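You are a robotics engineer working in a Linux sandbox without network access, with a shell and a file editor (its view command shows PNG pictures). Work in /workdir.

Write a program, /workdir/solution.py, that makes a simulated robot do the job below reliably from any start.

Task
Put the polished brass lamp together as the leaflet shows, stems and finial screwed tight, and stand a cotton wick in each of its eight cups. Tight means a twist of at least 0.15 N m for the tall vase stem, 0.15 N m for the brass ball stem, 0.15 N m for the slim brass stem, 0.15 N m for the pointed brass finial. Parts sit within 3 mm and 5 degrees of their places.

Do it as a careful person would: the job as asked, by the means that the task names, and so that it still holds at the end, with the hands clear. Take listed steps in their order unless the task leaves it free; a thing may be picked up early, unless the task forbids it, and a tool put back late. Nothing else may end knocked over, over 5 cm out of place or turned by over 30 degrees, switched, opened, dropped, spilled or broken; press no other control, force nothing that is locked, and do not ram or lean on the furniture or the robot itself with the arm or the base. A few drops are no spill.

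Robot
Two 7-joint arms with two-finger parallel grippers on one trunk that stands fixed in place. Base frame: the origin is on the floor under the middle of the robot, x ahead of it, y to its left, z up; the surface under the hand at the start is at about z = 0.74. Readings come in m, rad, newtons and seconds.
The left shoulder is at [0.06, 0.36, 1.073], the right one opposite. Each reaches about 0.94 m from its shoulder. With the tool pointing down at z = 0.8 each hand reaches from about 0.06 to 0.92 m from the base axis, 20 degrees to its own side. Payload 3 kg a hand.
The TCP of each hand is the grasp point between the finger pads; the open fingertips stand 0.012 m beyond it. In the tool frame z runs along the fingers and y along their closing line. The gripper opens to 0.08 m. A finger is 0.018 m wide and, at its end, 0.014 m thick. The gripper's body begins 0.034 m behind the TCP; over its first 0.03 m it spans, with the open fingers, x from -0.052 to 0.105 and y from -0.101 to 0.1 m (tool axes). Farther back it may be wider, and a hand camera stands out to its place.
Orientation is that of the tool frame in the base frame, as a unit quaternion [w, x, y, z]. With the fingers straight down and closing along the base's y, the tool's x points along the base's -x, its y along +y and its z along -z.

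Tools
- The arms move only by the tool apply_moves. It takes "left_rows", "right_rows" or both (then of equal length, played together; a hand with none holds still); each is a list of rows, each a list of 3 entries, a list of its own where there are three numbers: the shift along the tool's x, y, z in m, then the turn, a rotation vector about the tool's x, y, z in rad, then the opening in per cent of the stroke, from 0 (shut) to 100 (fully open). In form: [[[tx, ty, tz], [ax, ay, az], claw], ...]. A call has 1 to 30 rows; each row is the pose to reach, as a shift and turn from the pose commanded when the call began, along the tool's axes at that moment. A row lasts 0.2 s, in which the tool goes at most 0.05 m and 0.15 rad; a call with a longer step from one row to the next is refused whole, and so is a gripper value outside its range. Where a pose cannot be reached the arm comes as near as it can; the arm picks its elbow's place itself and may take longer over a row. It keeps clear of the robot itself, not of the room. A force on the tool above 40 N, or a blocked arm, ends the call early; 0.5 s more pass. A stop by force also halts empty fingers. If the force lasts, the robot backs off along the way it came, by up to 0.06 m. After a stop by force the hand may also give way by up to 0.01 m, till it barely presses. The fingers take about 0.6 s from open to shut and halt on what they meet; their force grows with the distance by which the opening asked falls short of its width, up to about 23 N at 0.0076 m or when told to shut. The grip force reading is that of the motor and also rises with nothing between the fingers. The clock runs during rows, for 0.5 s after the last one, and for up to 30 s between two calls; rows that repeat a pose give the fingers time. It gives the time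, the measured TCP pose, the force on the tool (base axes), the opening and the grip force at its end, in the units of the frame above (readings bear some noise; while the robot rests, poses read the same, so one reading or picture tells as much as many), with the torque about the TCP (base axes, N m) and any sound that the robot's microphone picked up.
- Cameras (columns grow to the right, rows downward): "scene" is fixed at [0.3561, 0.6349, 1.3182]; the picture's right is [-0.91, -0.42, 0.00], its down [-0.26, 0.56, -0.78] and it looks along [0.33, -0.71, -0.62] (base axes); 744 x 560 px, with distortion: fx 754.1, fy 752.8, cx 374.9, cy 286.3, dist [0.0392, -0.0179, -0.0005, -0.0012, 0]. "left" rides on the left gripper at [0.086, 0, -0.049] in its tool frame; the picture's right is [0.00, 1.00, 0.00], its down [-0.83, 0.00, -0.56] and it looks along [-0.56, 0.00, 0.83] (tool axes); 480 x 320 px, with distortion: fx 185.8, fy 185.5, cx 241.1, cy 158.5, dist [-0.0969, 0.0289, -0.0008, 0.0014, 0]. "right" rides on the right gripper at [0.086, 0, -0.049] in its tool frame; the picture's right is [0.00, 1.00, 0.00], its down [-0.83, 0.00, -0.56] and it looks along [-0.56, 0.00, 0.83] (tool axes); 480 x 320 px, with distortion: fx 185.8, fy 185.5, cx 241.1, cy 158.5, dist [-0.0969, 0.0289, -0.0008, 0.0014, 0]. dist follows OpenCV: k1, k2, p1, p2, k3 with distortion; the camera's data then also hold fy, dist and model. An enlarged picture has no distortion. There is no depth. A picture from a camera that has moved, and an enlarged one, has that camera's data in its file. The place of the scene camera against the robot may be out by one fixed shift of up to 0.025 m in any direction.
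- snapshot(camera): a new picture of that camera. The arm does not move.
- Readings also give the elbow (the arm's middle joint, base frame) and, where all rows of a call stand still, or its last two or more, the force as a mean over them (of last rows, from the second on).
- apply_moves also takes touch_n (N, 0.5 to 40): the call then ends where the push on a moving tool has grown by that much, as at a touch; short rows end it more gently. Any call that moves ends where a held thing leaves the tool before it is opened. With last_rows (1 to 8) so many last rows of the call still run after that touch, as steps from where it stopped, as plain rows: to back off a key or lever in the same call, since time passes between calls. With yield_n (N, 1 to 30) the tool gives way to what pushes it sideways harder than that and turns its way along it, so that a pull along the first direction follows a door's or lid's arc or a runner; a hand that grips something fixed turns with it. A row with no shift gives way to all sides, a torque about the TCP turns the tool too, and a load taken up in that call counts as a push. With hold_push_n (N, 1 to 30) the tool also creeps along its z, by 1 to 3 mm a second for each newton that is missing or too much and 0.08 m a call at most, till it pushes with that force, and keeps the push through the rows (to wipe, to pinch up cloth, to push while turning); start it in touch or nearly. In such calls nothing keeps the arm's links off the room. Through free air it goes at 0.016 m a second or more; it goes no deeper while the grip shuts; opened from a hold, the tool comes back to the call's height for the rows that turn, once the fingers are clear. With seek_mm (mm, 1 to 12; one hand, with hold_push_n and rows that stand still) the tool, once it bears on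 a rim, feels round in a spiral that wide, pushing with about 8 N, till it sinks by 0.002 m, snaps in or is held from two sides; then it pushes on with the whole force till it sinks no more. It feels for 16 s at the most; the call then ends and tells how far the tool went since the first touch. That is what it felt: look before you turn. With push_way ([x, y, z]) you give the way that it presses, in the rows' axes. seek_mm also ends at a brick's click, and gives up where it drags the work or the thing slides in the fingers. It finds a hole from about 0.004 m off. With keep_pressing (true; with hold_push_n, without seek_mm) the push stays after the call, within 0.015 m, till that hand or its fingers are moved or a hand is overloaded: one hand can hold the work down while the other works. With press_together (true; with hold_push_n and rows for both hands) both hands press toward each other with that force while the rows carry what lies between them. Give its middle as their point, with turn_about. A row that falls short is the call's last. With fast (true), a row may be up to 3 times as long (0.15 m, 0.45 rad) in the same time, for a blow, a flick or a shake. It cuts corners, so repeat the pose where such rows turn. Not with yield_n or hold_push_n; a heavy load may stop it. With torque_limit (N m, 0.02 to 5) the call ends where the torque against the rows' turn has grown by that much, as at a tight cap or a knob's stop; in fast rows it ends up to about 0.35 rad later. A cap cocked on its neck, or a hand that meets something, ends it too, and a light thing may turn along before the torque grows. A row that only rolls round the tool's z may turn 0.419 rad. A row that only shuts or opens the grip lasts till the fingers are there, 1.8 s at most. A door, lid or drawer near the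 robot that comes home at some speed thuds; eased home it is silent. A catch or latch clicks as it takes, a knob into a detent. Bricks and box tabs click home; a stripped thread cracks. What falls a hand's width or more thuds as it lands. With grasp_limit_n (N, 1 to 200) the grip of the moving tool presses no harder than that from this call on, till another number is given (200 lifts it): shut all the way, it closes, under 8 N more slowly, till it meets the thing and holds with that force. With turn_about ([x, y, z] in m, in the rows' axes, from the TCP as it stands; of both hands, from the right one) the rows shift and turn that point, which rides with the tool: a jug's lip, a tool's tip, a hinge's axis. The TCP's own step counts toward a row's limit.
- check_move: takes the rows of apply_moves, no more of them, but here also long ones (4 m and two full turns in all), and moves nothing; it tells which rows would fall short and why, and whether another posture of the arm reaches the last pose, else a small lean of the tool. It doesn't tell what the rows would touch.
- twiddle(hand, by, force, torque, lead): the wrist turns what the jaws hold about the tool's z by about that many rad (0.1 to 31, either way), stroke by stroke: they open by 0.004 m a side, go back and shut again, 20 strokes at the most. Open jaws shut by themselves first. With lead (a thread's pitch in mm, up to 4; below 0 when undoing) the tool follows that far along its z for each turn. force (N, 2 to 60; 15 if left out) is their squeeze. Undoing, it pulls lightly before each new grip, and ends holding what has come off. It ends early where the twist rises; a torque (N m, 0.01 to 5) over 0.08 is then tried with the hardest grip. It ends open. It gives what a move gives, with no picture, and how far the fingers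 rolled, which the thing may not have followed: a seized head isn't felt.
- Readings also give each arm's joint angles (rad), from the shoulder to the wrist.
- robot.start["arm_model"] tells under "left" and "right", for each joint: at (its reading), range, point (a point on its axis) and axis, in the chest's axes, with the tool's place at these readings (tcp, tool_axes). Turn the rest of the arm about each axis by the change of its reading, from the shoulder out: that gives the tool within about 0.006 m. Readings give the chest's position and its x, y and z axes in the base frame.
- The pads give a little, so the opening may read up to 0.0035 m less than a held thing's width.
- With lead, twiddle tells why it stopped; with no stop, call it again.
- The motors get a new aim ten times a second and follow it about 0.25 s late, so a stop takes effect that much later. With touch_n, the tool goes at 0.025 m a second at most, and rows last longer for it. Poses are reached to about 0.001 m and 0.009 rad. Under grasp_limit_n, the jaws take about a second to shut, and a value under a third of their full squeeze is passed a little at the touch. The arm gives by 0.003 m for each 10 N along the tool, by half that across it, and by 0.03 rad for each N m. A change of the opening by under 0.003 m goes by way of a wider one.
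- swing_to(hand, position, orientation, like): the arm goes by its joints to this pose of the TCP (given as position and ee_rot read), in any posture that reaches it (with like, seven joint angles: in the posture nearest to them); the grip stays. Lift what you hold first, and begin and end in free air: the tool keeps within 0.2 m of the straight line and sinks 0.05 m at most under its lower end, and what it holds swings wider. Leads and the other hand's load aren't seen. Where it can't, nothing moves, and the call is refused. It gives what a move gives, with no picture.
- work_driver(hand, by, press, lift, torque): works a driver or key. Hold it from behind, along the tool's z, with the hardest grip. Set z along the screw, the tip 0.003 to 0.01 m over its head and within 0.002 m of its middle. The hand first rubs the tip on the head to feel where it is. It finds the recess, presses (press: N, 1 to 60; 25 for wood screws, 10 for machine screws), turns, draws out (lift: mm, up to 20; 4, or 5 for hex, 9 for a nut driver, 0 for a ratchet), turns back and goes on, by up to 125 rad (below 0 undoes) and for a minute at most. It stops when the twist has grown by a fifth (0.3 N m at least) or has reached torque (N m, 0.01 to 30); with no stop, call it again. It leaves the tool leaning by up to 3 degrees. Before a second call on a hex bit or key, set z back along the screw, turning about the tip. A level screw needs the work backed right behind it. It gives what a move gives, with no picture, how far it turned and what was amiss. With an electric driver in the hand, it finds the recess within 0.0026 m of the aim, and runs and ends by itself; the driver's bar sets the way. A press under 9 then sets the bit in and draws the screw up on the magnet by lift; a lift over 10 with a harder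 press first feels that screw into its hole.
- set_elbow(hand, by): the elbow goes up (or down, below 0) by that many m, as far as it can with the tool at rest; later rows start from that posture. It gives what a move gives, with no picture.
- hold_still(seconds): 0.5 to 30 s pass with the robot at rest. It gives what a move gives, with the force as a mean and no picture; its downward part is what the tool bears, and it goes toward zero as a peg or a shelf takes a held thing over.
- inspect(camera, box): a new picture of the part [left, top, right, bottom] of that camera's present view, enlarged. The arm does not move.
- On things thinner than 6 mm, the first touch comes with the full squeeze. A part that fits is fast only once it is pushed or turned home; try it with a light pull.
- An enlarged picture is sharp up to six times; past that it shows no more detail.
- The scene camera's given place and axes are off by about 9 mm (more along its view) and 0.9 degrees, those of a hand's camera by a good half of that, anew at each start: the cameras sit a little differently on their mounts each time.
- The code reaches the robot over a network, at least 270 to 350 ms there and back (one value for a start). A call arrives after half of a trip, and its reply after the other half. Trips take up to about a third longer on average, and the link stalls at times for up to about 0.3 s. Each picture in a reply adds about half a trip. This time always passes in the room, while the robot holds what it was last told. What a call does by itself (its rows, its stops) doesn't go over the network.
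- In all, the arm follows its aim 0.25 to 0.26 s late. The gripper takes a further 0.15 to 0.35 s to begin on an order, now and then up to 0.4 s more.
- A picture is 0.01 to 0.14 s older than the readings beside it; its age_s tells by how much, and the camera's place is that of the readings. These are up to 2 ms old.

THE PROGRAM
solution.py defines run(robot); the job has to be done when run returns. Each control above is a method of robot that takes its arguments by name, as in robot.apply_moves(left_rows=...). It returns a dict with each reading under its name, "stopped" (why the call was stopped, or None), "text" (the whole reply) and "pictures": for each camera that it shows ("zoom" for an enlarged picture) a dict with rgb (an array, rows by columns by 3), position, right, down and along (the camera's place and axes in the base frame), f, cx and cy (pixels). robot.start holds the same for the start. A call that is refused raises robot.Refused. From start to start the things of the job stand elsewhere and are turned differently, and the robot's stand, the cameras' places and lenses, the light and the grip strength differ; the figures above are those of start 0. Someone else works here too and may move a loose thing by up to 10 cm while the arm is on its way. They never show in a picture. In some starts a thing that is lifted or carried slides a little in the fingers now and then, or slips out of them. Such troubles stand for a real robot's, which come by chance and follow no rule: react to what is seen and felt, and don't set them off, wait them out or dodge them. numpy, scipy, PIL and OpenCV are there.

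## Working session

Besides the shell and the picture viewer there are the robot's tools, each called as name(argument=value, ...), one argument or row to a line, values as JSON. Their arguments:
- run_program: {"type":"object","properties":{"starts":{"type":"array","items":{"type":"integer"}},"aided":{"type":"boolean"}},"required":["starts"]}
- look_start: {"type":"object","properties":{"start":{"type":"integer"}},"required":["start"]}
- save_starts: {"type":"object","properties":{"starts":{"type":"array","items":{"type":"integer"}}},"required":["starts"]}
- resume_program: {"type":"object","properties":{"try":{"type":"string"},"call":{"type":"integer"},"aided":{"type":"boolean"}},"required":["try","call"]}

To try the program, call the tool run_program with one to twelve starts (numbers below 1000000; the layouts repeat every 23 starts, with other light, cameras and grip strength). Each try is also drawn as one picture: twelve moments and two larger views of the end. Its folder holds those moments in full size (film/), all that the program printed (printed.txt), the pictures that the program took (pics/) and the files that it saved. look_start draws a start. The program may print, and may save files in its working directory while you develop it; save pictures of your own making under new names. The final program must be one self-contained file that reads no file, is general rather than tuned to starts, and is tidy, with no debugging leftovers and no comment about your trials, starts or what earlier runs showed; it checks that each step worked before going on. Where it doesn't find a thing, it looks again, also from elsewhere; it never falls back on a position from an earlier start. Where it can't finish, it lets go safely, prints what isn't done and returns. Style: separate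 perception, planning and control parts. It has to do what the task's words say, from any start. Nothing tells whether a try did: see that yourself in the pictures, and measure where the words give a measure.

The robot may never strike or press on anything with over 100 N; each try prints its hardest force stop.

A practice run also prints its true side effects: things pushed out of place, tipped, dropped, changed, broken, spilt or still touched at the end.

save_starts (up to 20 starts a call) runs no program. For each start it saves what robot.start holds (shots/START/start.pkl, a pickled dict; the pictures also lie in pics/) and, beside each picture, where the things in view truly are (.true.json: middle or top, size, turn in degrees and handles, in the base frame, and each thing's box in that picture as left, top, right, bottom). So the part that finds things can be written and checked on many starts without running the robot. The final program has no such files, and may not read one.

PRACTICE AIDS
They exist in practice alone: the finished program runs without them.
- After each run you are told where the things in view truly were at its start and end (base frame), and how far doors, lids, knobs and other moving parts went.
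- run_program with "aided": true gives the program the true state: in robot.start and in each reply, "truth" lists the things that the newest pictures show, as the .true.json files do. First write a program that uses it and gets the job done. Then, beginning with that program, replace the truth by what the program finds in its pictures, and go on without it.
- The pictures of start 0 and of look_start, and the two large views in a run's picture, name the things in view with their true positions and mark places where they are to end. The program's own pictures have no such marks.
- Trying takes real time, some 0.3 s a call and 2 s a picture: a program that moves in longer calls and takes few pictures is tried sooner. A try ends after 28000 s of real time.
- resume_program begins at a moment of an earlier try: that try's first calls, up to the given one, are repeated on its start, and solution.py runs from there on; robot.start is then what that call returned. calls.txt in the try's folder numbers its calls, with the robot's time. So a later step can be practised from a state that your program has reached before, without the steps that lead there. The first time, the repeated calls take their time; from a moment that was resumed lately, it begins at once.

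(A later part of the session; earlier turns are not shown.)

```bash
cd /workdir && cat src/d_* src/e_* src/f_*
```

```text
@dataclass
class Fingers:
    """The fingers and the palm of a gripper, as far as they hide things from its camera."""

    tool: Pose
    opening: float
    margin: float = 2.5 * MM

    def hides(self, points, eye):
        half = self.opening / 2
        boxes = [((-0.035, -0.1, -0.07), (0.024, 0.1, -0.036))]
        for side in (-1, 1):
            boxes.append(((-0.009, side * half, -0.012), (0.009, side * (half + 0.014), 0.012)))
            boxes.append(((-0.011, side * (half + 0.002), -0.04), (0.011, side * (half + 0.026), -0.01)))
        origin = self.tool.inward(eye)
        ways = self.tool.inward(points) - origin
        inverse = 1 / np.where(abs(ways) < 1e-9, 1e-9, ways)
        hidden = np.zeros(points.shape[:-1], bool)
        for corners in boxes:
            low = (np.min(corners, 0) - self.margin - origin) * inverse
            high = (np.max(corners, 0) + self.margin - origin) * inverse
            enter, leave = np.minimum(low, high).max(-1), np.maximum(low, high).min(-1)
            hidden |= (enter < leave) & (enter < 1) & (leave > 0)
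        return hidden


class Cover:
    """Things that hide the table in one picture."""

    def __init__(self, view, things):
        self.view = view
        mask = np.zeros(view.size[::-1], np.uint8)
        for thing in things:
            mask |= thing.model.silhouette(view)
        self.mask = cv2.dilate(mask, np.ones((3, 3), np.uint8))

    def hides(self, points, _eye):
        return sample(self.mask, self.view.project(points)) > 0


@dataclass(eq=False)
class Thing:
    """A part, and where it was last seen."""

    part: Part
    pose: Pose

    @property
    def model(self):
        return Model(self.part.solids, self.pose)

    @property
    def middle(self):
        return self.pose.outward(UP * self.part.height / 2)

    @property
    def ends(self):
        return self.pose.outward(np.outer((0, self.part.height), UP))

    @property
    def fallen(self):
        return self.pose.tilt > 0.3

    def floor_of(self, cup):
        return self.pose.outward(self.part.cups[cup])


AREA = np.array([[0.24, -0.70], [1.12, 0.70]])
CELL = 5 * MM


def area_grid(cell, height):
    """Points over the whole work area, one to a cell."""
    x, y = np.meshgrid(*(np.arange(low, high, cell) for low, high in AREA.T), indexing="ij")
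    return np.dstack([x, y, np.full_like(x, height)])


def vote(views, images, points):
    """Average what the pictures hold at these points. Steep and near views count most."""
    total, weight = np.zeros(points.shape[:-1]), np.full(points.shape[:-1], 1e-6)
    for view, image in zip(views, images):
        rays = view.pose.at - points
        share = view.shows(points) * unit(rays)[..., 2] ** 2
        total += share * sample(image, view.project(points))
        weight += share
    return total / np.maximum(weight, 0.6)


def match_silhouette(model, view, reach):
    """Slide a model's silhouette over the picture's brass. Gives how well it fits (up to 1) and the level shift there."""
    shape = model.silhouette(view)
    left, top, width, height = cv2.boundingRect(shape)
    if width < 3 or height < 3:
        return 0.0, np.zeros(3)
    scale = view.scale(model.pose.at)
    band, slack = int(max(3, 0.007 * scale)), int(max(1, reach * scale))
    border = band + slack
    shape = np.pad(shape[top:top + height, left:left + width], band)
    near = cv2.dilate(shape, cv2.getStructuringElement(cv2.MORPH_ELLIPSE, (2 * band + 1,) * 2)) - shape
    window = np.pad(view.brass, border, mode="edge")[top:top + height + 2 * border, left:left + width + 2 * border]
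    common, stray = (cv2.matchTemplate(window, t.astype(np.float32), cv2.TM_CCORR) for t in (shape, near))
    overlap = common / (shape.sum() + stray)
    row, column = np.unravel_index(overlap.argmax(), overlap.shape)
    middle = model.pose.outward(np.mean([solid.at + UP * solid.height * 0.3 for solid in model.solids], axis=0))
    found = view.onto_level(view.project(middle) + (column - slack, row - slack), middle[2])
    return float(overlap.max()), found - middle


def postures(part, spot, fallen):
    """The poses that a part may have on this spot: a dish in all its turns, and lying down if it may have fallen."""
    yaws = np.linspace(0, 2 * np.pi / len(part.cups), 9)[:-1] if part.cups else [0.0]
    poses = [upright(*spot, yaw) for yaw in yaws]
    if fallen and part.balance:
        poses += [part.lying(spot, heading, 1.68) for heading in np.arange(16) * np.pi / 8]
    return poses


def best_match(part, poses, views, reach):
    """Match a brass part to pictures, near each of these poses. Gives the best fit and the pose that goes with it."""
    results = []
    for pose in poses:
        overlaps, shifts = zip(*(match_silhouette(Model(part.solids, pose), view, reach) for view in views))
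        results.append((np.mean(overlaps), pose.shifted(np.median(shifts, axis=0))))
    return max(results, key=lambda result: result[0])


def clearest(views, point, count, border=18):
    """The views that show this point largest."""
    around = point + np.array([[0, 0, 0], [0, 0, 0.05], [0.02, 0, 0], [-0.02, 0, 0], [0, 0.02, 0], [0, -0.02, 0]])
    showing = [view for view in views if view.shows(around, border).all()]
    return sorted(showing, key=lambda view: np.linalg.norm(view.pose.at - point))[:count]


def brass_spots(views):
    """Places on the table where the pictures agree that something of brass stands, and the areas there."""
    cell = 4 * MM
    grid = area_grid(cell, TABLE_Z + 8 * MM)
    agreed = vote(views, [view.brass for view in views], grid)
    labels, count = ndimage.label(ndimage.binary_opening(agreed > 0.72, np.ones((3, 3))))
    spots = [on_table(grid[labels == label].mean(0)) for label in range(1, count + 1)]
    return list(zip(spots, np.bincount(labels.ravel())[1:] * cell ** 2))


def guess_brass(views, parts, fallen=False):
    """For each brass spot, list the things that it may be, each with how well it fits, the best first."""
    guesses = []
    for spot, area in brass_spots(views):
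        chosen, options = clearest(views, spot, 5), []
        for part in parts:
            if chosen and 0.2 < area / (np.pi * part.solids[0].radius ** 2) < (8 if fallen else 4):
                overlap, pose = best_match(part, postures(part, spot, fallen), chosen, 0.025)
                options.append((overlap, Thing(part, pose)))
        options = sorted((option for option in options if option[0] > 0.35), key=lambda option: -option[0])
        if options:
            guesses.append(options)
    return guesses


def share_out(guesses, least):
    """Give each part to one spot at most, so that all fit best together. Gives the fits and the things."""
    parts = list(dict.fromkeys(thing.part for options in guesses for _, thing in options))
    scores, things = np.zeros((len(guesses), len(parts))), {}
    for i, options in enumerate(guesses):
        for score, thing in options:
            pair = i, parts.index(thing.part)
            scores[pair], things[pair] = score, thing
    return [(scores[pair], things[pair]) for pair in zip(*linear_sum_assignment(-scores)) if scores[pair] > least]


def slide_edges(model, view, reach, others=()):
    """Slide a model's limb over the picture's edges. Gives the level shift at which they match best."""
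    points, normals, limb = model.edges(view, others)
    if limb.sum() < 10:
        return np.zeros(3)
    every = 1 + limb.sum() // 120
    points, normals = model.pose.outward(points[limb][::every]), normals[limb][::every]
    middle = points.mean(0)
    shrink = min(1.0, 1 / (0.8 * MM * view.scale(middle)))
    features = cv2.resize(view.features, None, fx=shrink, fy=shrink, interpolation=cv2.INTER_AREA)
    slack = int(reach * view.scale(middle) * shrink) + 1
    slopes = np.pad(slopes_of(features), [(slack + 1,) * 2] * 2 + [(0, 0)] * 2)
    corners = ((view.project(points) + 0.5) * shrink + 1).astype(int)
    score = sum(squareness(slopes[row:row + 2 * slack + 1, column:column + 2 * slack + 1], normal, 0.02)
                for (column, row), normal in zip(corners, normals.astype(np.float32)))
    row, column = np.unravel_index(cv2.GaussianBlur(score, (0, 0), 1).argmax(), score.shape)
    return view.onto_level(view.project(middle) + np.array([column - slack, row - slack]) / shrink, middle[2]) - middle


def looks_right(model, part, view, others=()):
    """The share of a part's surface in view that has the colour of its kind, brass or cotton."""
    rows, columns = np.nonzero(cv2.erode(model.silhouette(view), np.ones((5, 5), np.uint8)))
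    every = 1 + len(rows) // 300
    pixels = np.c_[columns[::every], rows[::every]].astype(float)
    if len(pixels) < 5:
        return 0.0
    depth = np.linalg.norm(model.pose.outward(UP * part.height / 2) - view.pose.at)
    points = view.pose.at + view.rays(pixels) * depth
    seen = view.shows(points)
    for other in others:
        seen &= ~other.hides(points, view.pose.at)
    brass = sample(view.brass, pixels[seen])
    if part is WICK:
        paleness = view.colours().min(-1)
        pale = sample(paleness, pixels[seen]) > min(0.9 * np.quantile(paleness, 0.3), 50)
        return float(((1 - brass) * pale).sum() / max(seen.sum(), 5))
    return float(brass.sum() / max(seen.sum(), 5))


def locate(thing, view, reach, others=()):
    """Find a thing that is within reach of its pose. Gives its pose and how well the picture bears it out."""
    part = thing.part
    starts = [thing.pose, thing.pose.shifted(slide_edges(thing.model, view, reach, others))]
    if part is not WICK:
        turned = postures(part, thing.pose.at, False)
        if thing.fallen:
            turned = [nudged(thing.pose, np.r_[0, 0, 0, UP * yaw], part.balance) for yaw in np.arange(-3, 4) * 0.1]
        starts.append(best_match(part, turned, [view], reach)[1])
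    results = []
    for start in starts:
        pose, support = fit(Model(part.solids, start), [view], SLIDING, 2.5 * MM, others, part.balance)
        colour = looks_right(Model(part.solids, pose), part, view, others)
        results.append((pose, support * min(1.0, colour / 0.6)))
    return max(results, key=lambda result: result[1])


def triangulate(thing, views, others=()):
    """Fit a thing to pictures from several places, with its height free, and its tilt too if it has fallen."""
    ray = thing.middle - views[-1].pose.at
    tilts = (0.0, -0.2, 0.2) if thing.fallen else (0.0,)
    results = []
    for rise, tilt in itertools.product((0.0, -4 * MM, 4 * MM), tilts):
        step = np.r_[ray * rise / ray[2], unit(np.cross(UP, thing.pose.axes[:, 2])) * tilt]
        start = Model(thing.part.solids, nudged(thing.pose, step, thing.part.balance))
        results.append(fit(start, views, TUMBLING if thing.fallen else STANDING, 2 * MM, others, thing.part.balance))
        if results[-1][1] > 0.85:
            break
    pose = max(results, key=lambda result: result[1])[0]
    if not thing.fallen and abs(pose.at[2] - TABLE_Z) < 2 * MM:
        pose = pose.shifted(ray * (TABLE_Z - pose.at[2]) / ray[2])
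    return pose


def cup_floor(dish, cup, view, others=()):
    """Where a picture shows the middle of a cup's floor."""
    pose, support = fit(Model((dish.part.solids[1 + cup],), dish.pose), [view], SLIDING[:2] * 0.3, 2 * MM, others)
    return replace(dish, pose=pose if support > 0.4 else dish.pose).floor_of(cup)


def recognise(thing, view):
    """Tell how surely an enlarged picture shows this thing about where it is thought to be, and where it is."""
    pose, support = locate(thing, view, 0.012)
    if thing.part is not WICK:
        support *= 0.5 + 0.8 * Trace(view, Model(thing.part.solids, pose), MM).detail(pose)
    return support, Thing(thing.part, pose)


def covered(place, things):
    return any(apart(place, thing.pose.at) < thing.part.solids[0].radius + 6 * MM for thing in things)


def refit_held(thing, tool, view, loose=False):
    """Fit a part that may have slid or swung between the fingers. Gives its pose and the support now and before.

    A loose hold, on a thin end, may let it lean any way.
    """
    x, y, z = tool.axes.T
    still = np.zeros(3)
    freedom = [[*x * 1.5 * MM, *still], [*z * 2 * MM, *still], [*y * 0.3 * MM, *still], [*still, *y * 0.08],
               [*still, *x * (0.1 if loose else 0.015)], [*still, *z * 0.05]]
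    pivot = np.clip(thing.pose.inward(tool.at)[2], 0, thing.part.height)
    before = Trace(view, thing.model, MM).support(thing.pose)
    best = fit(thing.model, [view], freedom, 2.5 * MM, pivot=pivot)
    steps = [np.r_[z * slide, y * swing + x * lean] for slide in (0, 5 * MM, 0.01, 0.016)
             for swing in (0, -0.15, 0.15, -0.35, 0.35, -0.6, 0.6) for lean in ((0, -0.3, 0.3) if loose else (0,))]
    for step in steps[1:]:
        if best[1] < (0.85 if thing.part is WICK else 0.55):
            start = Model(thing.part.solids, nudged(thing.pose, step, pivot))
            best = max(best, fit(start, [view], freedom, 2.5 * MM, pivot=pivot), key=lambda result: result[1])
    return *best, before


def pale_spots(dish, view, others):
    """Places in a dish where a picture shows a patch that is pale and not brass, the largest first."""
    inside = cv2.erode(dish.model.silhouette(view), np.ones((3, 3), np.uint8)) > Cover(view, others).mask
    paleness = view.colours(1).min(-1)
    pale = inside & (view.brass < 0.3) & (paleness > np.quantile(paleness[inside], 0.6) if inside.any() else False)
    labels = ndimage.label(ndimage.binary_opening(pale, np.ones((3, 3))))[0]
    areas = np.bincount(labels.ravel())[1:] / view.scale(dish.pose.at) ** 2
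    spots = []
    for label in np.argsort(-areas)[:3]:
        if areas[label] > (8 * MM) ** 2:
            pixel = np.argwhere(labels == label + 1).mean(0)[::-1]
            spots.append(view.onto_level(pixel, dish.pose.at[2] + 0.022) - UP * 0.01)
    return spots


def bright_table(views):
    """For each cell of the work area, the share of pictures in which it is much brighter than the table."""
    grid = area_grid(CELL, TABLE_Z)
    middle = grid[20:120, 60:220].reshape(-1, 3)
    images = []
    for view in views:
        grey = view.colours(1).mean(2)
        table = sample(grey, view.project(middle[view.shows(middle)]))
        images.append((grey > 1.8 * np.quantile(table if len(table) else grey, 0.35) + 10).astype(np.float32))
    return vote(views, images, grid)


def calibrate(sightings):
    """Adjust the cameras' mounts and the things' poses till all pictures agree.

    Sightings are pairs of a view and a brass thing in it that stands on the table.
    """
    traces = []
    for view, thing in sightings:
        pose, support = locate(thing, view, 0.02)
        pose, support = fit(Model(thing.part.solids, pose), [view], STANDING, 2 * MM)
        if support > 0.3:
            if thing.part.cups:
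                slip = wrap(pose.yaw - thing.pose.yaw, 2 * np.pi / len(thing.part.cups))
                pose = upright(*pose.at, thing.pose.yaw + slip)
            traces.append((Trace(view, Model(thing.part.solids, pose), MM), thing))
    if not traces:
        raise Trouble("no brass part could be made out")
    cameras = list(dict.fromkeys(trace.view.camera for trace, _ in traces))
    things = list(dict.fromkeys(thing for _, thing in traces))
    priors = np.r_[np.tile([0.006] * 3 + [0.012] * 3, len(cameras)), np.tile([0.02, 0.02, 0.2], len(things))]

    for width in np.array([10, 4, 1.5, 0.8, 0.5, 0.4, 0.3]) * MM:
        if width < MM:
            traces = [(Trace(trace.view, thing.model, 2.5 * width), thing) for trace, thing in traces]
        mounts, poses = [camera.mount for camera in cameras], [thing.pose for thing in things]

        def misses(values, mounts=mounts, poses=poses, traces=traces):
            for camera, mount, step in zip(cameras, mounts, values[:6 * len(cameras)].reshape(-1, 6)):
                camera.mount = mount @ Pose(step[:3], turn(step[3:]))
            for thing, pose, (x, y, yaw) in zip(things, poses, values[6 * len(cameras):].reshape(-1, 3)):
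                thing.pose = nudged(pose, np.array([x, y, 0, 0, 0, yaw * bool(thing.part.cups)]))
            return np.concatenate([trace.misses(thing.pose) for trace, thing in traces])

        weights = np.concatenate([trace.clear * np.where(trace.limb, 1, 0.5) * 40 / max(len(trace.points), 40)
                                  for trace, _ in traces])
        widths = np.concatenate([np.full(len(trace.points), max(width, 0.8 / trace.scale)) for trace, _ in traces])
        misses(solve(misses, weights, widths, priors))
    for camera in cameras:
        camera.margin = 2.5 * MM

class Plain:
    """A whole picture made grey and free of distortion, for matching with others."""

    WINDOW = (5, 5)

    def __init__(self, view):
        self.pose = view.pose
        self.size = tuple(int(n) for n in view.size)
        focal = 0.92 * view.focal[0]
        self.matrix = np.array([[focal, 0, self.size[0] / 2], [0, focal, self.size[1] / 2], [0, 0, 1]])
        columns, rows = np.meshgrid(np.arange(self.size[0]), np.arange(self.size[1]))
        local = np.dstack([columns, rows, np.ones_like(rows)]) @ np.linalg.inv(self.matrix).T
        self.rays = (local @ self.pose.axes.T).astype(np.float32)
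        self.grey = sample(np.log(view.colours(0.6).mean(2) + 30), view.pixels(local))
        self.usable = view.shows(self.pose.outward(local)).astype(np.uint8)
        self.usable = cv2.erode(self.usable, np.ones(self.WINDOW, np.uint8), borderValue=0)
        self.grey -= cv2.GaussianBlur(self.grey, (0, 0), 4)
        self.mean = cv2.blur(self.grey, self.WINDOW)
        self.spread = np.sqrt(np.maximum(cv2.blur(self.grey ** 2, self.WINDOW) - self.mean ** 2, 0))

    def likeness(self, other, height, chosen):
        """How alike the two pictures are at the chosen pixels, if these lie at this height. Also where that is known."""
        shift = np.outer(self.pose.at - other.pose.at, UP) / (height - self.pose.at[2])
        warp = other.matrix @ other.pose.axes.T @ (np.eye(3) + shift) @ self.pose.axes @ np.linalg.inv(self.matrix)
        grey = cv2.warpPerspective(other.grey, warp, self.size, flags=cv2.INTER_LINEAR | cv2.WARP_INVERSE_MAP)
        known = cv2.warpPerspective(other.usable, warp, self.size, flags=cv2.INTER_NEAREST | cv2.WARP_INVERSE_MAP)
        mean, square, product = (cv2.blur(image, self.WINDOW).ravel()[chosen]
                                 for image in (grey, grey * grey, grey * self.grey))
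        spread = np.sqrt(np.maximum(square - mean ** 2, 0) + 1e-4)
        likeness = (product - mean * self.mean.ravel()[chosen]) / (spread * self.spread.ravel()[chosen])
        return np.maximum(likeness, 0), known.ravel()[chosen]

    def points(self, others):
        """Sweep a level plane upward and place each edge of the picture where the others match it best."""
        rays = self.rays.reshape(-1, 3)
        edges = cv2.Canny(np.clip(128 + 200 * self.grey, 0, 255).astype(np.uint8), 25, 50, L2gradient=True)
        chosen = np.flatnonzero(((edges > 0) & (self.spread > 0.025) & (self.usable > 0)).ravel() & (rays[:, 2] < -0.2))
        depth = self.pose.at[2] - TABLE_Z
        heights = self.pose.at[2] - np.geomspace(depth + 0.015, 0.11, 70)
        scores = np.zeros((len(heights), len(chosen)), np.float32)
        for row, height in zip(scores, heights):
            likeness, known = np.array([self.likeness(other, height, chosen) for other in others]).swapaxes(0, 1)
            row[:] = ((likeness * known).sum(0) + 0.3) / (known.sum(0) + 0.8) * (known.sum(0) >= 2)
        best = scores[1:-1].argmax(0) + 1
        below, peak, above = (scores[best + step, np.arange(len(chosen))] for step in (-1, 0, 1))
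        fraction = np.clip(0.5 * (above - below) / np.maximum(2 * peak - below - above, 1e-6), -0.5, 0.5)
        found = np.interp(best + fraction, np.arange(len(heights)), heights)
        elsewhere = abs(heights[:, None] - heights[best]) > 0.015
        sure = peak > np.maximum(0.6, (scores * elsewhere).max(0) + 0.06)
        rays = rays[chosen[sure]]
        return self.pose.at + rays * ((found[sure] - self.pose.at[2]) / rays[:, 2])[:, None]


def stereo_points(views):
    """Points on the edges of all that stands on the table, kept where several pictures agree on them."""
    plains = [Plain(view) for view in views]
    clouds = []
    for plain in plains:
        def unlikeness(other, plain=plain):
            span = np.linalg.norm(other.pose.at - plain.pose.at)
            return span + 0.15 * np.linalg.norm(other.pose.axes[:, 2] - plain.pose.axes[:, 2]) + (span < 0.03)

        cloud = plain.points(sorted(plains, key=unlikeness)[:5])
        clouds.append(cloud[((cloud[:, :2] > AREA[0]) & (cloud[:, :2] < AREA[1])).all(1)])
    points = np.concatenate(clouds)
    agreed = sum(np.isfinite(cKDTree(cloud).query(points, k=[2], distance_upper_bound=5 * MM)[0][:, 0])
                 for cloud in clouds)
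    return points[agreed >= 3]


@dataclass
class Board:
    """A leaflet that leans on its stand. The pose is on its lower edge, with y up its face and z out of it."""

    pose: Pose
    width: float
    length: float = 0.32

    def holds(self, points):
        """Tell which points lie on it or behind it."""
        local = self.pose.inward(points)
        return (abs(local[..., 0]) < self.width / 2 + 0.012) & (local[..., 2] < 0.012)

    def hides(self, points, eye):
        points, eye = self.pose.inward(points), self.pose.inward(eye)
        crossing = points + (eye - points) * points[..., 2:] / np.minimum(points[..., 2:] - eye[2], -1e-9)
        return (points[..., 2] < 0) & (abs(crossing[..., 0]) < self.width / 2) & (crossing[..., 1] < self.length)

    def distance(self, points):
        """How far these points are from it, with all that is behind it taken as solid."""
        local = self.pose.inward(points)
        over = points[..., 2] - TABLE_Z - self.length * self.pose.axes[2, 1]
        ahead, aside = np.maximum(local[..., 2], over), abs(local[..., 0]) - self.width / 2
        return np.hypot(np.maximum(ahead, 0), np.maximum(aside, 0)) + np.minimum(np.maximum(ahead, aside), 0)


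def find_boards(points):
    """Leaflets that lean on their stands."""
    boards = []
    chance = np.random.default_rng(0)
    points = points[points[:, 2] > TABLE_Z + 0.025]
    while len(points) > 300:
        trios = points[cKDTree(points).query(points[chance.integers(len(points), size=600)], k=300)[1]]
        trios = trios[np.arange(600)[:, None], chance.integers(100, 300, size=(600, 3))]
        normals = unit(np.cross(trios[:, 1] - trios[:, 0], trios[:, 2] - trios[:, 0]))
        normals *= np.sign(normals[:, 2:])
        counts = [(abs((points - trio[0]) @ normal) < 3 * MM).sum() * (0.25 < normal[2] < 0.75)
                  for trio, normal in zip(trios, normals)]
        middle, normal = trios[np.argmax(counts), 0], normals[np.argmax(counts)]
        for width in (4 * MM, 3 * MM, 3 * MM, 2.5 * MM):
            across = unit(np.cross(UP, normal))
            near = points[abs((points - middle) @ normal) < width]
            places = np.sort(near @ across)
            run = max(np.split(places, np.flatnonzero(np.diff(places) > 0.06) + 1), key=len)
            near = near[(near @ across >= run[0]) & (near @ across <= run[-1])]
            if len(near) < 300:
                return boards
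            middle = near.mean(0)
            normal = np.linalg.svd(near - middle, full_matrices=False)[2][2]
            normal *= np.sign(normal[2])
        low, high = np.quantile((near - middle) @ across, [0.002, 0.998])
        slope = np.cross(normal, across)
        if high - low < 0.12 or not 0.25 < normal[2] < 0.75 or np.ptp(near @ slope) < 0.05:
            return boards
        foot = middle + across * (low + high) / 2 + slope * (TABLE_Z - middle[2]) / slope[2]
        boards.append(Board(Pose(foot, np.c_[across, slope, normal]), high - low + 4 * MM))
        points = points[~boards[-1].holds(points)]
    return boards


def rate_wick(views, spot):
    """Tell how well the pictures show a wick's limb near this spot, on the table or just above it, and where."""
    shifts = np.array(list(itertools.product(range(-4, 5, 2), range(-4, 5, 2), (0, 4)))) * MM
    ratings = []
    for view in clearest(views, spot, 6, 8):
        points, normals, limb = Model(WICK.solids, Pose(spot)).edges(view, gap=1.5)
        if limb.sum() > 8:
            slopes = sample(view.slopes, view.project(spot + points[limb] + shifts[:, None]))
            ratings.append(squareness(slopes.reshape(len(shifts), -1, 2, 2), normals[limb], 0.01).mean(1))
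    if not ratings:
        return 0.0, spot
    rating = np.sort(ratings, axis=0)[len(ratings) // 3:].mean(0)
    return rating.max(), spot + shifts[rating.argmax()]


def wick_spots(views, allowed, least):
    """Places where a wick seems to be, the likeliest first. Seen from above, a wick is a small round edge."""
    cell, reach = 2.4 * MM, 4
    grid = area_grid(cell, TABLE_Z + 0.009)
    total, weight = np.zeros((2, *grid.shape[:2]))
    for view in views:
        steepness = unit(view.pose.at - grid)[..., 2]
        rows, columns = np.nonzero(steepness > 0.78)
        window = np.s_[rows.min():rows.max(), columns.min():columns.max()]
        slopes = slopes_of(sample(view.features, view.project(grid[window])))
        share = view.shows(grid[window]) * (steepness[window] > 0.78) * steepness[window] ** 4
        for angle in np.arange(6) * np.pi / 6:
            normal = np.array([np.cos(angle), np.sin(angle)], np.float32)
            edge, step = squareness(slopes, normal, 0.008), np.round(reach * normal[::-1]).astype(int)
            total[window] += share * (np.roll(edge, step, (0, 1)) + np.roll(edge, -step, (0, 1))) / 12
        weight[window] += share
    score = total / np.maximum(weight, 0.5)
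    peaks = np.argwhere((score == ndimage.maximum_filter(score, 9)) & (score > 0.25))
    spots = [on_table(grid[i, j]) for i, j in peaks[np.argsort(-score[tuple(peaks.T)])]]
    rated = [rate_wick(views, spot) for spot in itertools.islice(filter(allowed, spots), 24)]
    return [spot for rating, spot in sorted(rated, key=lambda pair: -pair[0]) if rating > least]


def surest_wicks(results, count):
    """Pick so many wicks from examined spots, each at a place of its own."""
    wicks = []
    for support, thing in sorted((option for options in results for option in options), key=lambda option: -option[0]):
        if thing.part is WICK and support > 0.58 and all(apart(thing.middle, other.middle) > 0.015 for other in wicks):
            wicks.append(thing)
    return wicks[:count]
```

```bash
cd /workdir && cat src/h_* src/i_*
```

```text
# --------------------------------------------------------------------------
# Planning
# --------------------------------------------------------------------------

FULL_OPENING = 0.08
MAX_ROWS = 30
FINGERS_DOWN = np.diag([-1.0, 1.0, -1.0])
EYE = np.array([0.086, 0.0, -0.049])


def hand_axes(yaw, pitch=0.0, roll=0.0):
    """Tool axes. At no yaw the camera is on the robot's side. A pitch above 0 lowers the camera, a roll one finger."""
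    return turn(UP * yaw) @ turn([roll, 0, 0]) @ turn([0, -pitch, 0]) @ FINGERS_DOWN


def stacked(poses):
    return np.array([pose.at for pose in poses]), np.array([pose.axes for pose in poses])


def ball_box(corner, opposite, radius, slack):
    """Fill a box (mm) with balls. Each row is a centre, a radius and the room that the ball wants round it."""
    spans = []
    for low, high in zip(np.minimum(corner, opposite), np.maximum(corner, opposite)):
        inner = max(high - low - 2 * radius, 0)
        spans.append((low + high) / 2 + np.linspace(-inner / 2, inner / 2, int(np.ceil(inner / radius / 1.2)) + 1))
    return np.array([(*centre, radius, slack) for centre in itertools.product(*spans)]) * MM


@cache
def finger_balls(opening):
    half = opening / 2 / MM
    boxes = [ball_box((-9, side * half, -10), (9, side * (half + 14), 12), 6, 2) for side in (-1, 1)]
    boxes += [ball_box((-11, side * (half + 2), -38), (11, side * (half + 26), -10), 10, 2) for side in (-1, 1)]
    return np.concatenate(boxes)


def load_balls(part, held):
    """Balls round a part that the hand holds at this pose."""
    radius = min(part.radius, 0.02)
    ring = [(part.radius - radius) * np.array([np.cos(angle), np.sin(angle), 0])
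            for angle in np.linspace(0, 2 * np.pi, 1 + int(np.ceil((part.radius - radius) / 0.004)))]
    centres = np.array([point + UP * height for point in ring for height in np.arange(0.008, part.height, 0.02)])
    return np.c_[held.outward(centres), np.full((len(centres), 2), (radius, 0.0))]


GRIPPER_BALLS = np.concatenate([
    ball_box((-22, -101, -56), (22, 101, -34.5), 11, 4),
    ball_box((-31, -103, -122), (31, 103, -45), 31, 4),
    ball_box((-53, -19, -88), (-28, 19, -45), 10, 4),
    ball_box((95, 0, -67), (95, 0, -67), 25, 4),
    ball_box((68, 0, -79), (68, 0, -79), 9, 4),
    ball_box((52, 0, -87), (52, 0, -87), 9, 4),
    ball_box((-42, -98, -168), (42, -40, -112), 28, 5),
    ball_box((0, 0, -310), (0, 0, -100), 48, 6)])


class Arm:
    """The geometry of one arm: what it reaches, and where its links then lie."""

    UPPER, FORE = 0.3266, 0.3928
    FOREARM = np.array([(share, aside, 0.057, 0.01) for share in (0.0, 0.15, 0.3, 0.45) for aside in (-0.065, 0, 0.065)]
                       + [(share, 0, 0.075, 0.01) for share in (0.6, 0.8, 1.0)])

    def __init__(self, side):
        self.side = side
        self.sign = 1 if side == "left" else -1
        self.shoulder = np.array([0.06, 0.36 * self.sign, 1.073])
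        self.rest = Pose(np.array([0.38, 0.44 * self.sign, 1.1]), hand_axes(0))

    def joints(self, at, axes):
        """Where the wrist and the elbow are for these tool poses, with the elbow up, and how far the wrist is bent."""
        along = axes[:, :, 2]
        flange = at - 0.207 * along
        forearm = unit(flange - self.shoulder)
        lateral = unit(np.cross(UP, forearm))
        for _ in range(3):
            hinge = np.cross(forearm, along)
            hinge = unit(hinge * np.sign((hinge * lateral).sum(1, keepdims=True)) + 0.05 * lateral)
            wrist = flange + 0.088 * unit(np.cross(hinge, along))
            span = np.linalg.norm(wrist - self.shoulder, axis=1, keepdims=True)
            way = (wrist - self.shoulder) / span
            out = np.clip((self.UPPER ** 2 - self.FORE ** 2 + span ** 2) / (2 * span), -self.UPPER, self.UPPER)
            elbow = self.shoulder + out * way + np.sqrt(self.UPPER ** 2 - out ** 2) * unit(UP - way * way[:, 2:])
            forearm = unit(wrist - elbow)
        bend = np.arctan2((np.cross(forearm, along) * hinge).sum(1), (forearm * along).sum(1))
        return wrist, elbow, hinge, bend

    def ease(self, poses):
        """How far within its limits the arm is at these tool poses, as a length. Below 0 is out of reach."""
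        at, axes = stacked(poses)
        wrist, _, hinge, bend = self.joints(at, axes)
        span = np.linalg.norm(wrist - self.shoulder, axis=1)
        roll = np.arctan2((axes[:, :, 0] * hinge).sum(1), (axes[:, :, 1] * hinge).sum(1))
        roll = wrap(0.785 * self.sign - roll)
        return np.min([0.703 - span, span - 0.225, 0.1 * (2.7 - abs(roll)), 0.03 * (bend + 0.2),
                       at[:, 1] * self.sign + 0.18], axis=0)

    def link_balls(self, at, axes):
        """Centres of balls along the forearm, for these tool poses."""
        wrist, elbow, hinge, _ = self.joints(at, axes)
        return wrist[:, None] + self.FOREARM[:, :1] * (elbow - wrist)[:, None] + self.FOREARM[:, 1:2] * hinge[:, None]

    def bearing(self, point):
        return np.arctan2(*(point - self.shoulder)[1::-1])

    def yaw_and_lean(self, pose):
        """Split a tool pose's turn into a yaw within the wrist's range and a lean."""
        level = Pose(pose.at, pose.axes @ FINGERS_DOWN)
        middle = self.bearing(pose.at) - 0.785 * self.sign
        yaw = middle + wrap(level.yaw - middle)
        return yaw, Rotation.from_matrix(turn(-UP * yaw) @ level.axes).as_rotvec()

    def between(self, start, goal, shares):
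        """Poses at these shares of the way from one tool pose to another."""
        (yaw0, lean0), (yaw1, lean1) = self.yaw_and_lean(start), self.yaw_and_lean(goal)
        shares = np.reshape(shares, (-1, 1))
        axes = turn(UP * (yaw0 + shares * (yaw1 - yaw0))) @ turn(lean0 + shares * (lean1 - lean0)) @ FINGERS_DOWN
        return [Pose(*pair) for pair in zip(start.at + shares * (goal.at - start.at), axes)]

    def steps(self, start, goal, pace):
        """How many rows a move takes."""
        (yaw0, lean0), (yaw1, lean1) = self.yaw_and_lean(start), self.yaw_and_lean(goal)
        swing, tip = abs(yaw1 - yaw0), np.linalg.norm(lean1 - lean0)
        angle = np.hypot(swing, tip + 0.4 * swing * max(np.linalg.norm(lean0), np.linalg.norm(lean1)))
        return int(np.ceil(max(np.linalg.norm(goal.at - start.at) / pace, angle / 0.135, 1)))

    def legs(self, start, goal, pace):
        """Rows for a straight move that eases in and out, as lists short enough for one call each."""
        count = self.steps(start, goal, pace)
        if count > MAX_ROWS - 6:
            middle = self.between(start, goal, 0.5)[0]
            return self.legs(start, middle, pace) + self.legs(middle, goal, pace)
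        speeds = np.r_[0.5, np.ones(count - 1), 0.45, 0.15]
        return [self.between(start, goal, np.cumsum(speeds) / speeds.sum())]


FAR = 0.13


class NoWay(Trouble):
    """There is no free way to a pose."""


@cache
def envelope(part):
    """Distances from all that a part sweeps when it is spun, by height and radius, a millimetre to a cell."""
    free = np.ones((int((part.height + 2 * FAR) / MM), int((part.radius + FAR) / MM)), np.uint8)
    for solid in part.solids:
        offset = np.hypot(*solid.at[:2])
        outline = np.r_[solid.outline, solid.outline * (-1, 1)] + (offset, solid.at[2] + FAR)
        if offset:
            outline = cv2.convexHull(np.r_[outline, outline + (SPOUT, 0)].astype(np.float32))[:, 0]
        cv2.fillPoly(free, [np.round(outline / MM).astype(np.int32)], 0)
    return (ndimage.distance_transform_edt(free) - ndimage.distance_transform_edt(1 - free)).astype(np.float32) * MM


def distance_from(things, points):
    """How far each point is from the nearest of these things, up to FAR."""
    nearest = np.full(points.shape[:-1], FAR)
    for thing in things:
        table = envelope(thing.part)
        near = ((points - thing.middle) ** 2).sum(-1) < (np.hypot(thing.part.radius, thing.part.height / 2) + FAR) ** 2
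        if near.any():
            local = thing.pose.inward(points[near])
            rows = np.clip((local[:, 2] + FAR) / MM + 0.5, 0, len(table) - 1).astype(int)
            columns = np.minimum(np.hypot(local[:, 0], local[:, 1]) / MM + 0.5, table.shape[1] - 1).astype(int)
            nearest[near] = np.minimum(nearest[near], table[rows, columns])
    return nearest


class Clutter:
    """All that stands on the table and is no part of the lamp: leaflets, and a map of heights for the rest."""

    TALLEST = 0.29

    def __init__(self, heights=None, rough=None, boards=()):
        self.heights = np.full(area_grid(CELL, 0).shape[:2], self.TALLEST) if heights is None else heights
        self.boards = boards
        self.open_table = ndimage.distance_transform_edt(self.heights == 0 if rough is None else ~rough) * CELL
        levels = np.arange(0, self.heights.max() + FAR, CELL)
        free = (levels > self.heights[..., None]) | (self.heights[..., None] == 0)
        self.field = ((ndimage.distance_transform_edt(free) - 0.5) * CELL).astype(np.float32)

    @classmethod
    def mapped(cls, points, brightness, things):
        """Make the map from points on edges, and from the table's brightness, which gives away flat things."""
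        grid = area_grid(CELL, TABLE_Z)
        keep, bright = points[:, 2] > TABLE_Z + 4 * MM, brightness > 0.25
        for thing in things:
            keep &= ((apart(points, thing.pose.at) > thing.part.radius + 0.017)
                     | (points[:, 2] > TABLE_Z + thing.part.height + 0.022))
            if thing.part is not WICK:
                bright &= apart(grid, thing.pose.at) > thing.part.radius + 0.01
        boards = find_boards(points[keep])
        for board in boards:
            keep &= ~board.holds(points)
        points = points[keep]
        points = points[cKDTree(points).query_ball_point(points, 0.012, return_length=True) >= 18]
        heights = np.zeros(grid.shape[:2])
        cells = np.minimum(np.round((points[:, :2] - AREA[0]) / CELL), np.array(heights.shape) - 1).astype(int)
        np.maximum.at(heights, tuple(cells.T), points[:, 2] - TABLE_Z)
        rough = (heights > 0) | ndimage.binary_opening(bright, np.ones((7, 7)))
        rough = ndimage.binary_fill_holes(ndimage.binary_closing(rough, iterations=3) | rough)
        for board in boards:
            rough |= board.distance(grid) < CELL / 2
        heights = ndimage.grey_closing(heights, size=(3, 3))
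        return cls(heights * (heights > 0.016), rough, boards)

    def distance(self, points):
        cells = (points - (*AREA[0], TABLE_Z)) / CELL
        inside = np.clip(cells, 0, np.array(self.field.shape) - 1)
        within = ndimage.map_coordinates(self.field, inside.reshape(-1, 3).T, order=1).reshape(points.shape[:-1])
        return np.min([within + np.linalg.norm(cells - inside, axis=-1) * CELL]
                      + [board.distance(points) for board in self.boards], axis=0)

    def bare_within(self, points):
        """How far from these points the table is bare."""
        cells = (points[..., :2] - AREA[0]) / CELL
        return ndimage.map_coordinates(self.open_table, cells.reshape(-1, 2).T, order=1).reshape(points.shape[:-1])


@dataclass
class Space:
    """What a hand has to keep clear of.

    Snug things are those that the fingers work on: they may come close. The give is how much of its usual room the
    hand may do without beside the clutter.
    """

    clutter: Clutter
    things: list
    snug: tuple = ()
    give: float = 0.0

    def distance(self, points):
        return np.minimum(self.clutter.distance(points) + self.give, distance_from(self.things, points))

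    def room(self, arm, poses, opening, load=None):
        """The room to spare round the arm at each of these tool poses. Below 0 won't do."""
        at, axes = stacked(poses)
        fingers = finger_balls(round(opening, 3))
        balls = np.concatenate([GRIPPER_BALLS, fingers] + ([] if load is None else [load]))
        centres = np.concatenate([arm.link_balls(at, axes), at[:, None] + balls[:, :3] @ axes.swapaxes(1, 2)], axis=1)
        radii, slack = np.concatenate([arm.FOREARM[:, 2:], balls[:, 3:]]).T
        room = (self.distance(centres) - radii - slack).min(1)
        body = len(arm.FOREARM) + len(GRIPPER_BALLS)
        above = centres[..., 2] - TABLE_Z - radii - slack
        near = np.minimum((distance_from(self.snug, centres[:, :body]) - radii[:body] - 0.5 * MM).min(1),
                          above[:, body:body + len(fingers)].min(1) + MM)
        return np.min([room, above[:, :body].min(1), np.where(near < 0, near, FAR)], axis=0)

    def sees(self, eye, thing):
        """How far the line of sight to a thing stays from all else."""
        line = np.linspace(thing.middle + unit(eye - thing.middle) * 0.015, eye, 60)
        others = [other for other in self.things if other is not thing]
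        return float(replace(self, things=others).distance(line).min())

    def route(self, arm, start, goal, opening, load=None):
        """Tool poses that lead from one pose to another, short and with room to spare."""
        least = min(0.0, *self.room(arm, [start, goal], opening, load) - 3 * MM)
        tightest = min(0.0, *arm.ease([start, goal])) - 5 * MM
        nodes = [start, goal, arm.rest] + [end.shifted(UP * lift) for end in (start, goal) for lift in (0.06, 0.14, 0.26)]
        for pose in (start, goal, arm.between(start, goal, 0.5)[0]):
            inward = unit(on_table(arm.rest.at) - on_table(pose.at))
            nodes += [Pose(on_table(pose.at) + inward * pull + UP * (height - TABLE_Z), pose.axes)
                      for pull in (0.08, 0.22) for height in (max(start.at[2], goal.at[2]), 1.06, 1.18)]
        usable = (arm.ease(nodes) >= tightest) & (self.room(arm, nodes, opening, load) >= least)
        nodes = list(itertools.compress(nodes, usable))
        at, axes = stacked(nodes)
        costs = (np.linalg.norm(at[:, None] - at, axis=-1) + 0.03 * np.linalg.norm(axes[:, None] - axes, axis=(2, 3))
                 + 0.04)
        checked = set()
        while True:
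            total, before = dijkstra(costs, indices=0, return_predecessors=True)
            if total[1] == np.inf:
                raise NoWay(f"the {arm.side} arm finds no free way")
            path = [1]
            while path[0]:
                path.insert(0, before[path[0]])
            legs = [leg for leg in itertools.pairwise(path) if leg not in checked]
            if not legs:
                return [nodes[i] for i in path[1:]]
            for one, other in legs:
                checked.add((one, other))
                poses = arm.between(nodes[one], nodes[other],
                                    np.linspace(0, 1, arm.steps(nodes[one], nodes[other], 0.015) + 1))
                room = self.room(arm, poses, opening, load) if arm.ease(poses).min() >= tightest else np.array([-1.0])
                straight_up = apart(at[one], at[other]) < MM and np.allclose(axes[one], axes[other])
                costs[one, other] += (np.inf if room.min() < least else
                                      0.0 if straight_up else 20 * max(0.025 - room.min(), 0))
```

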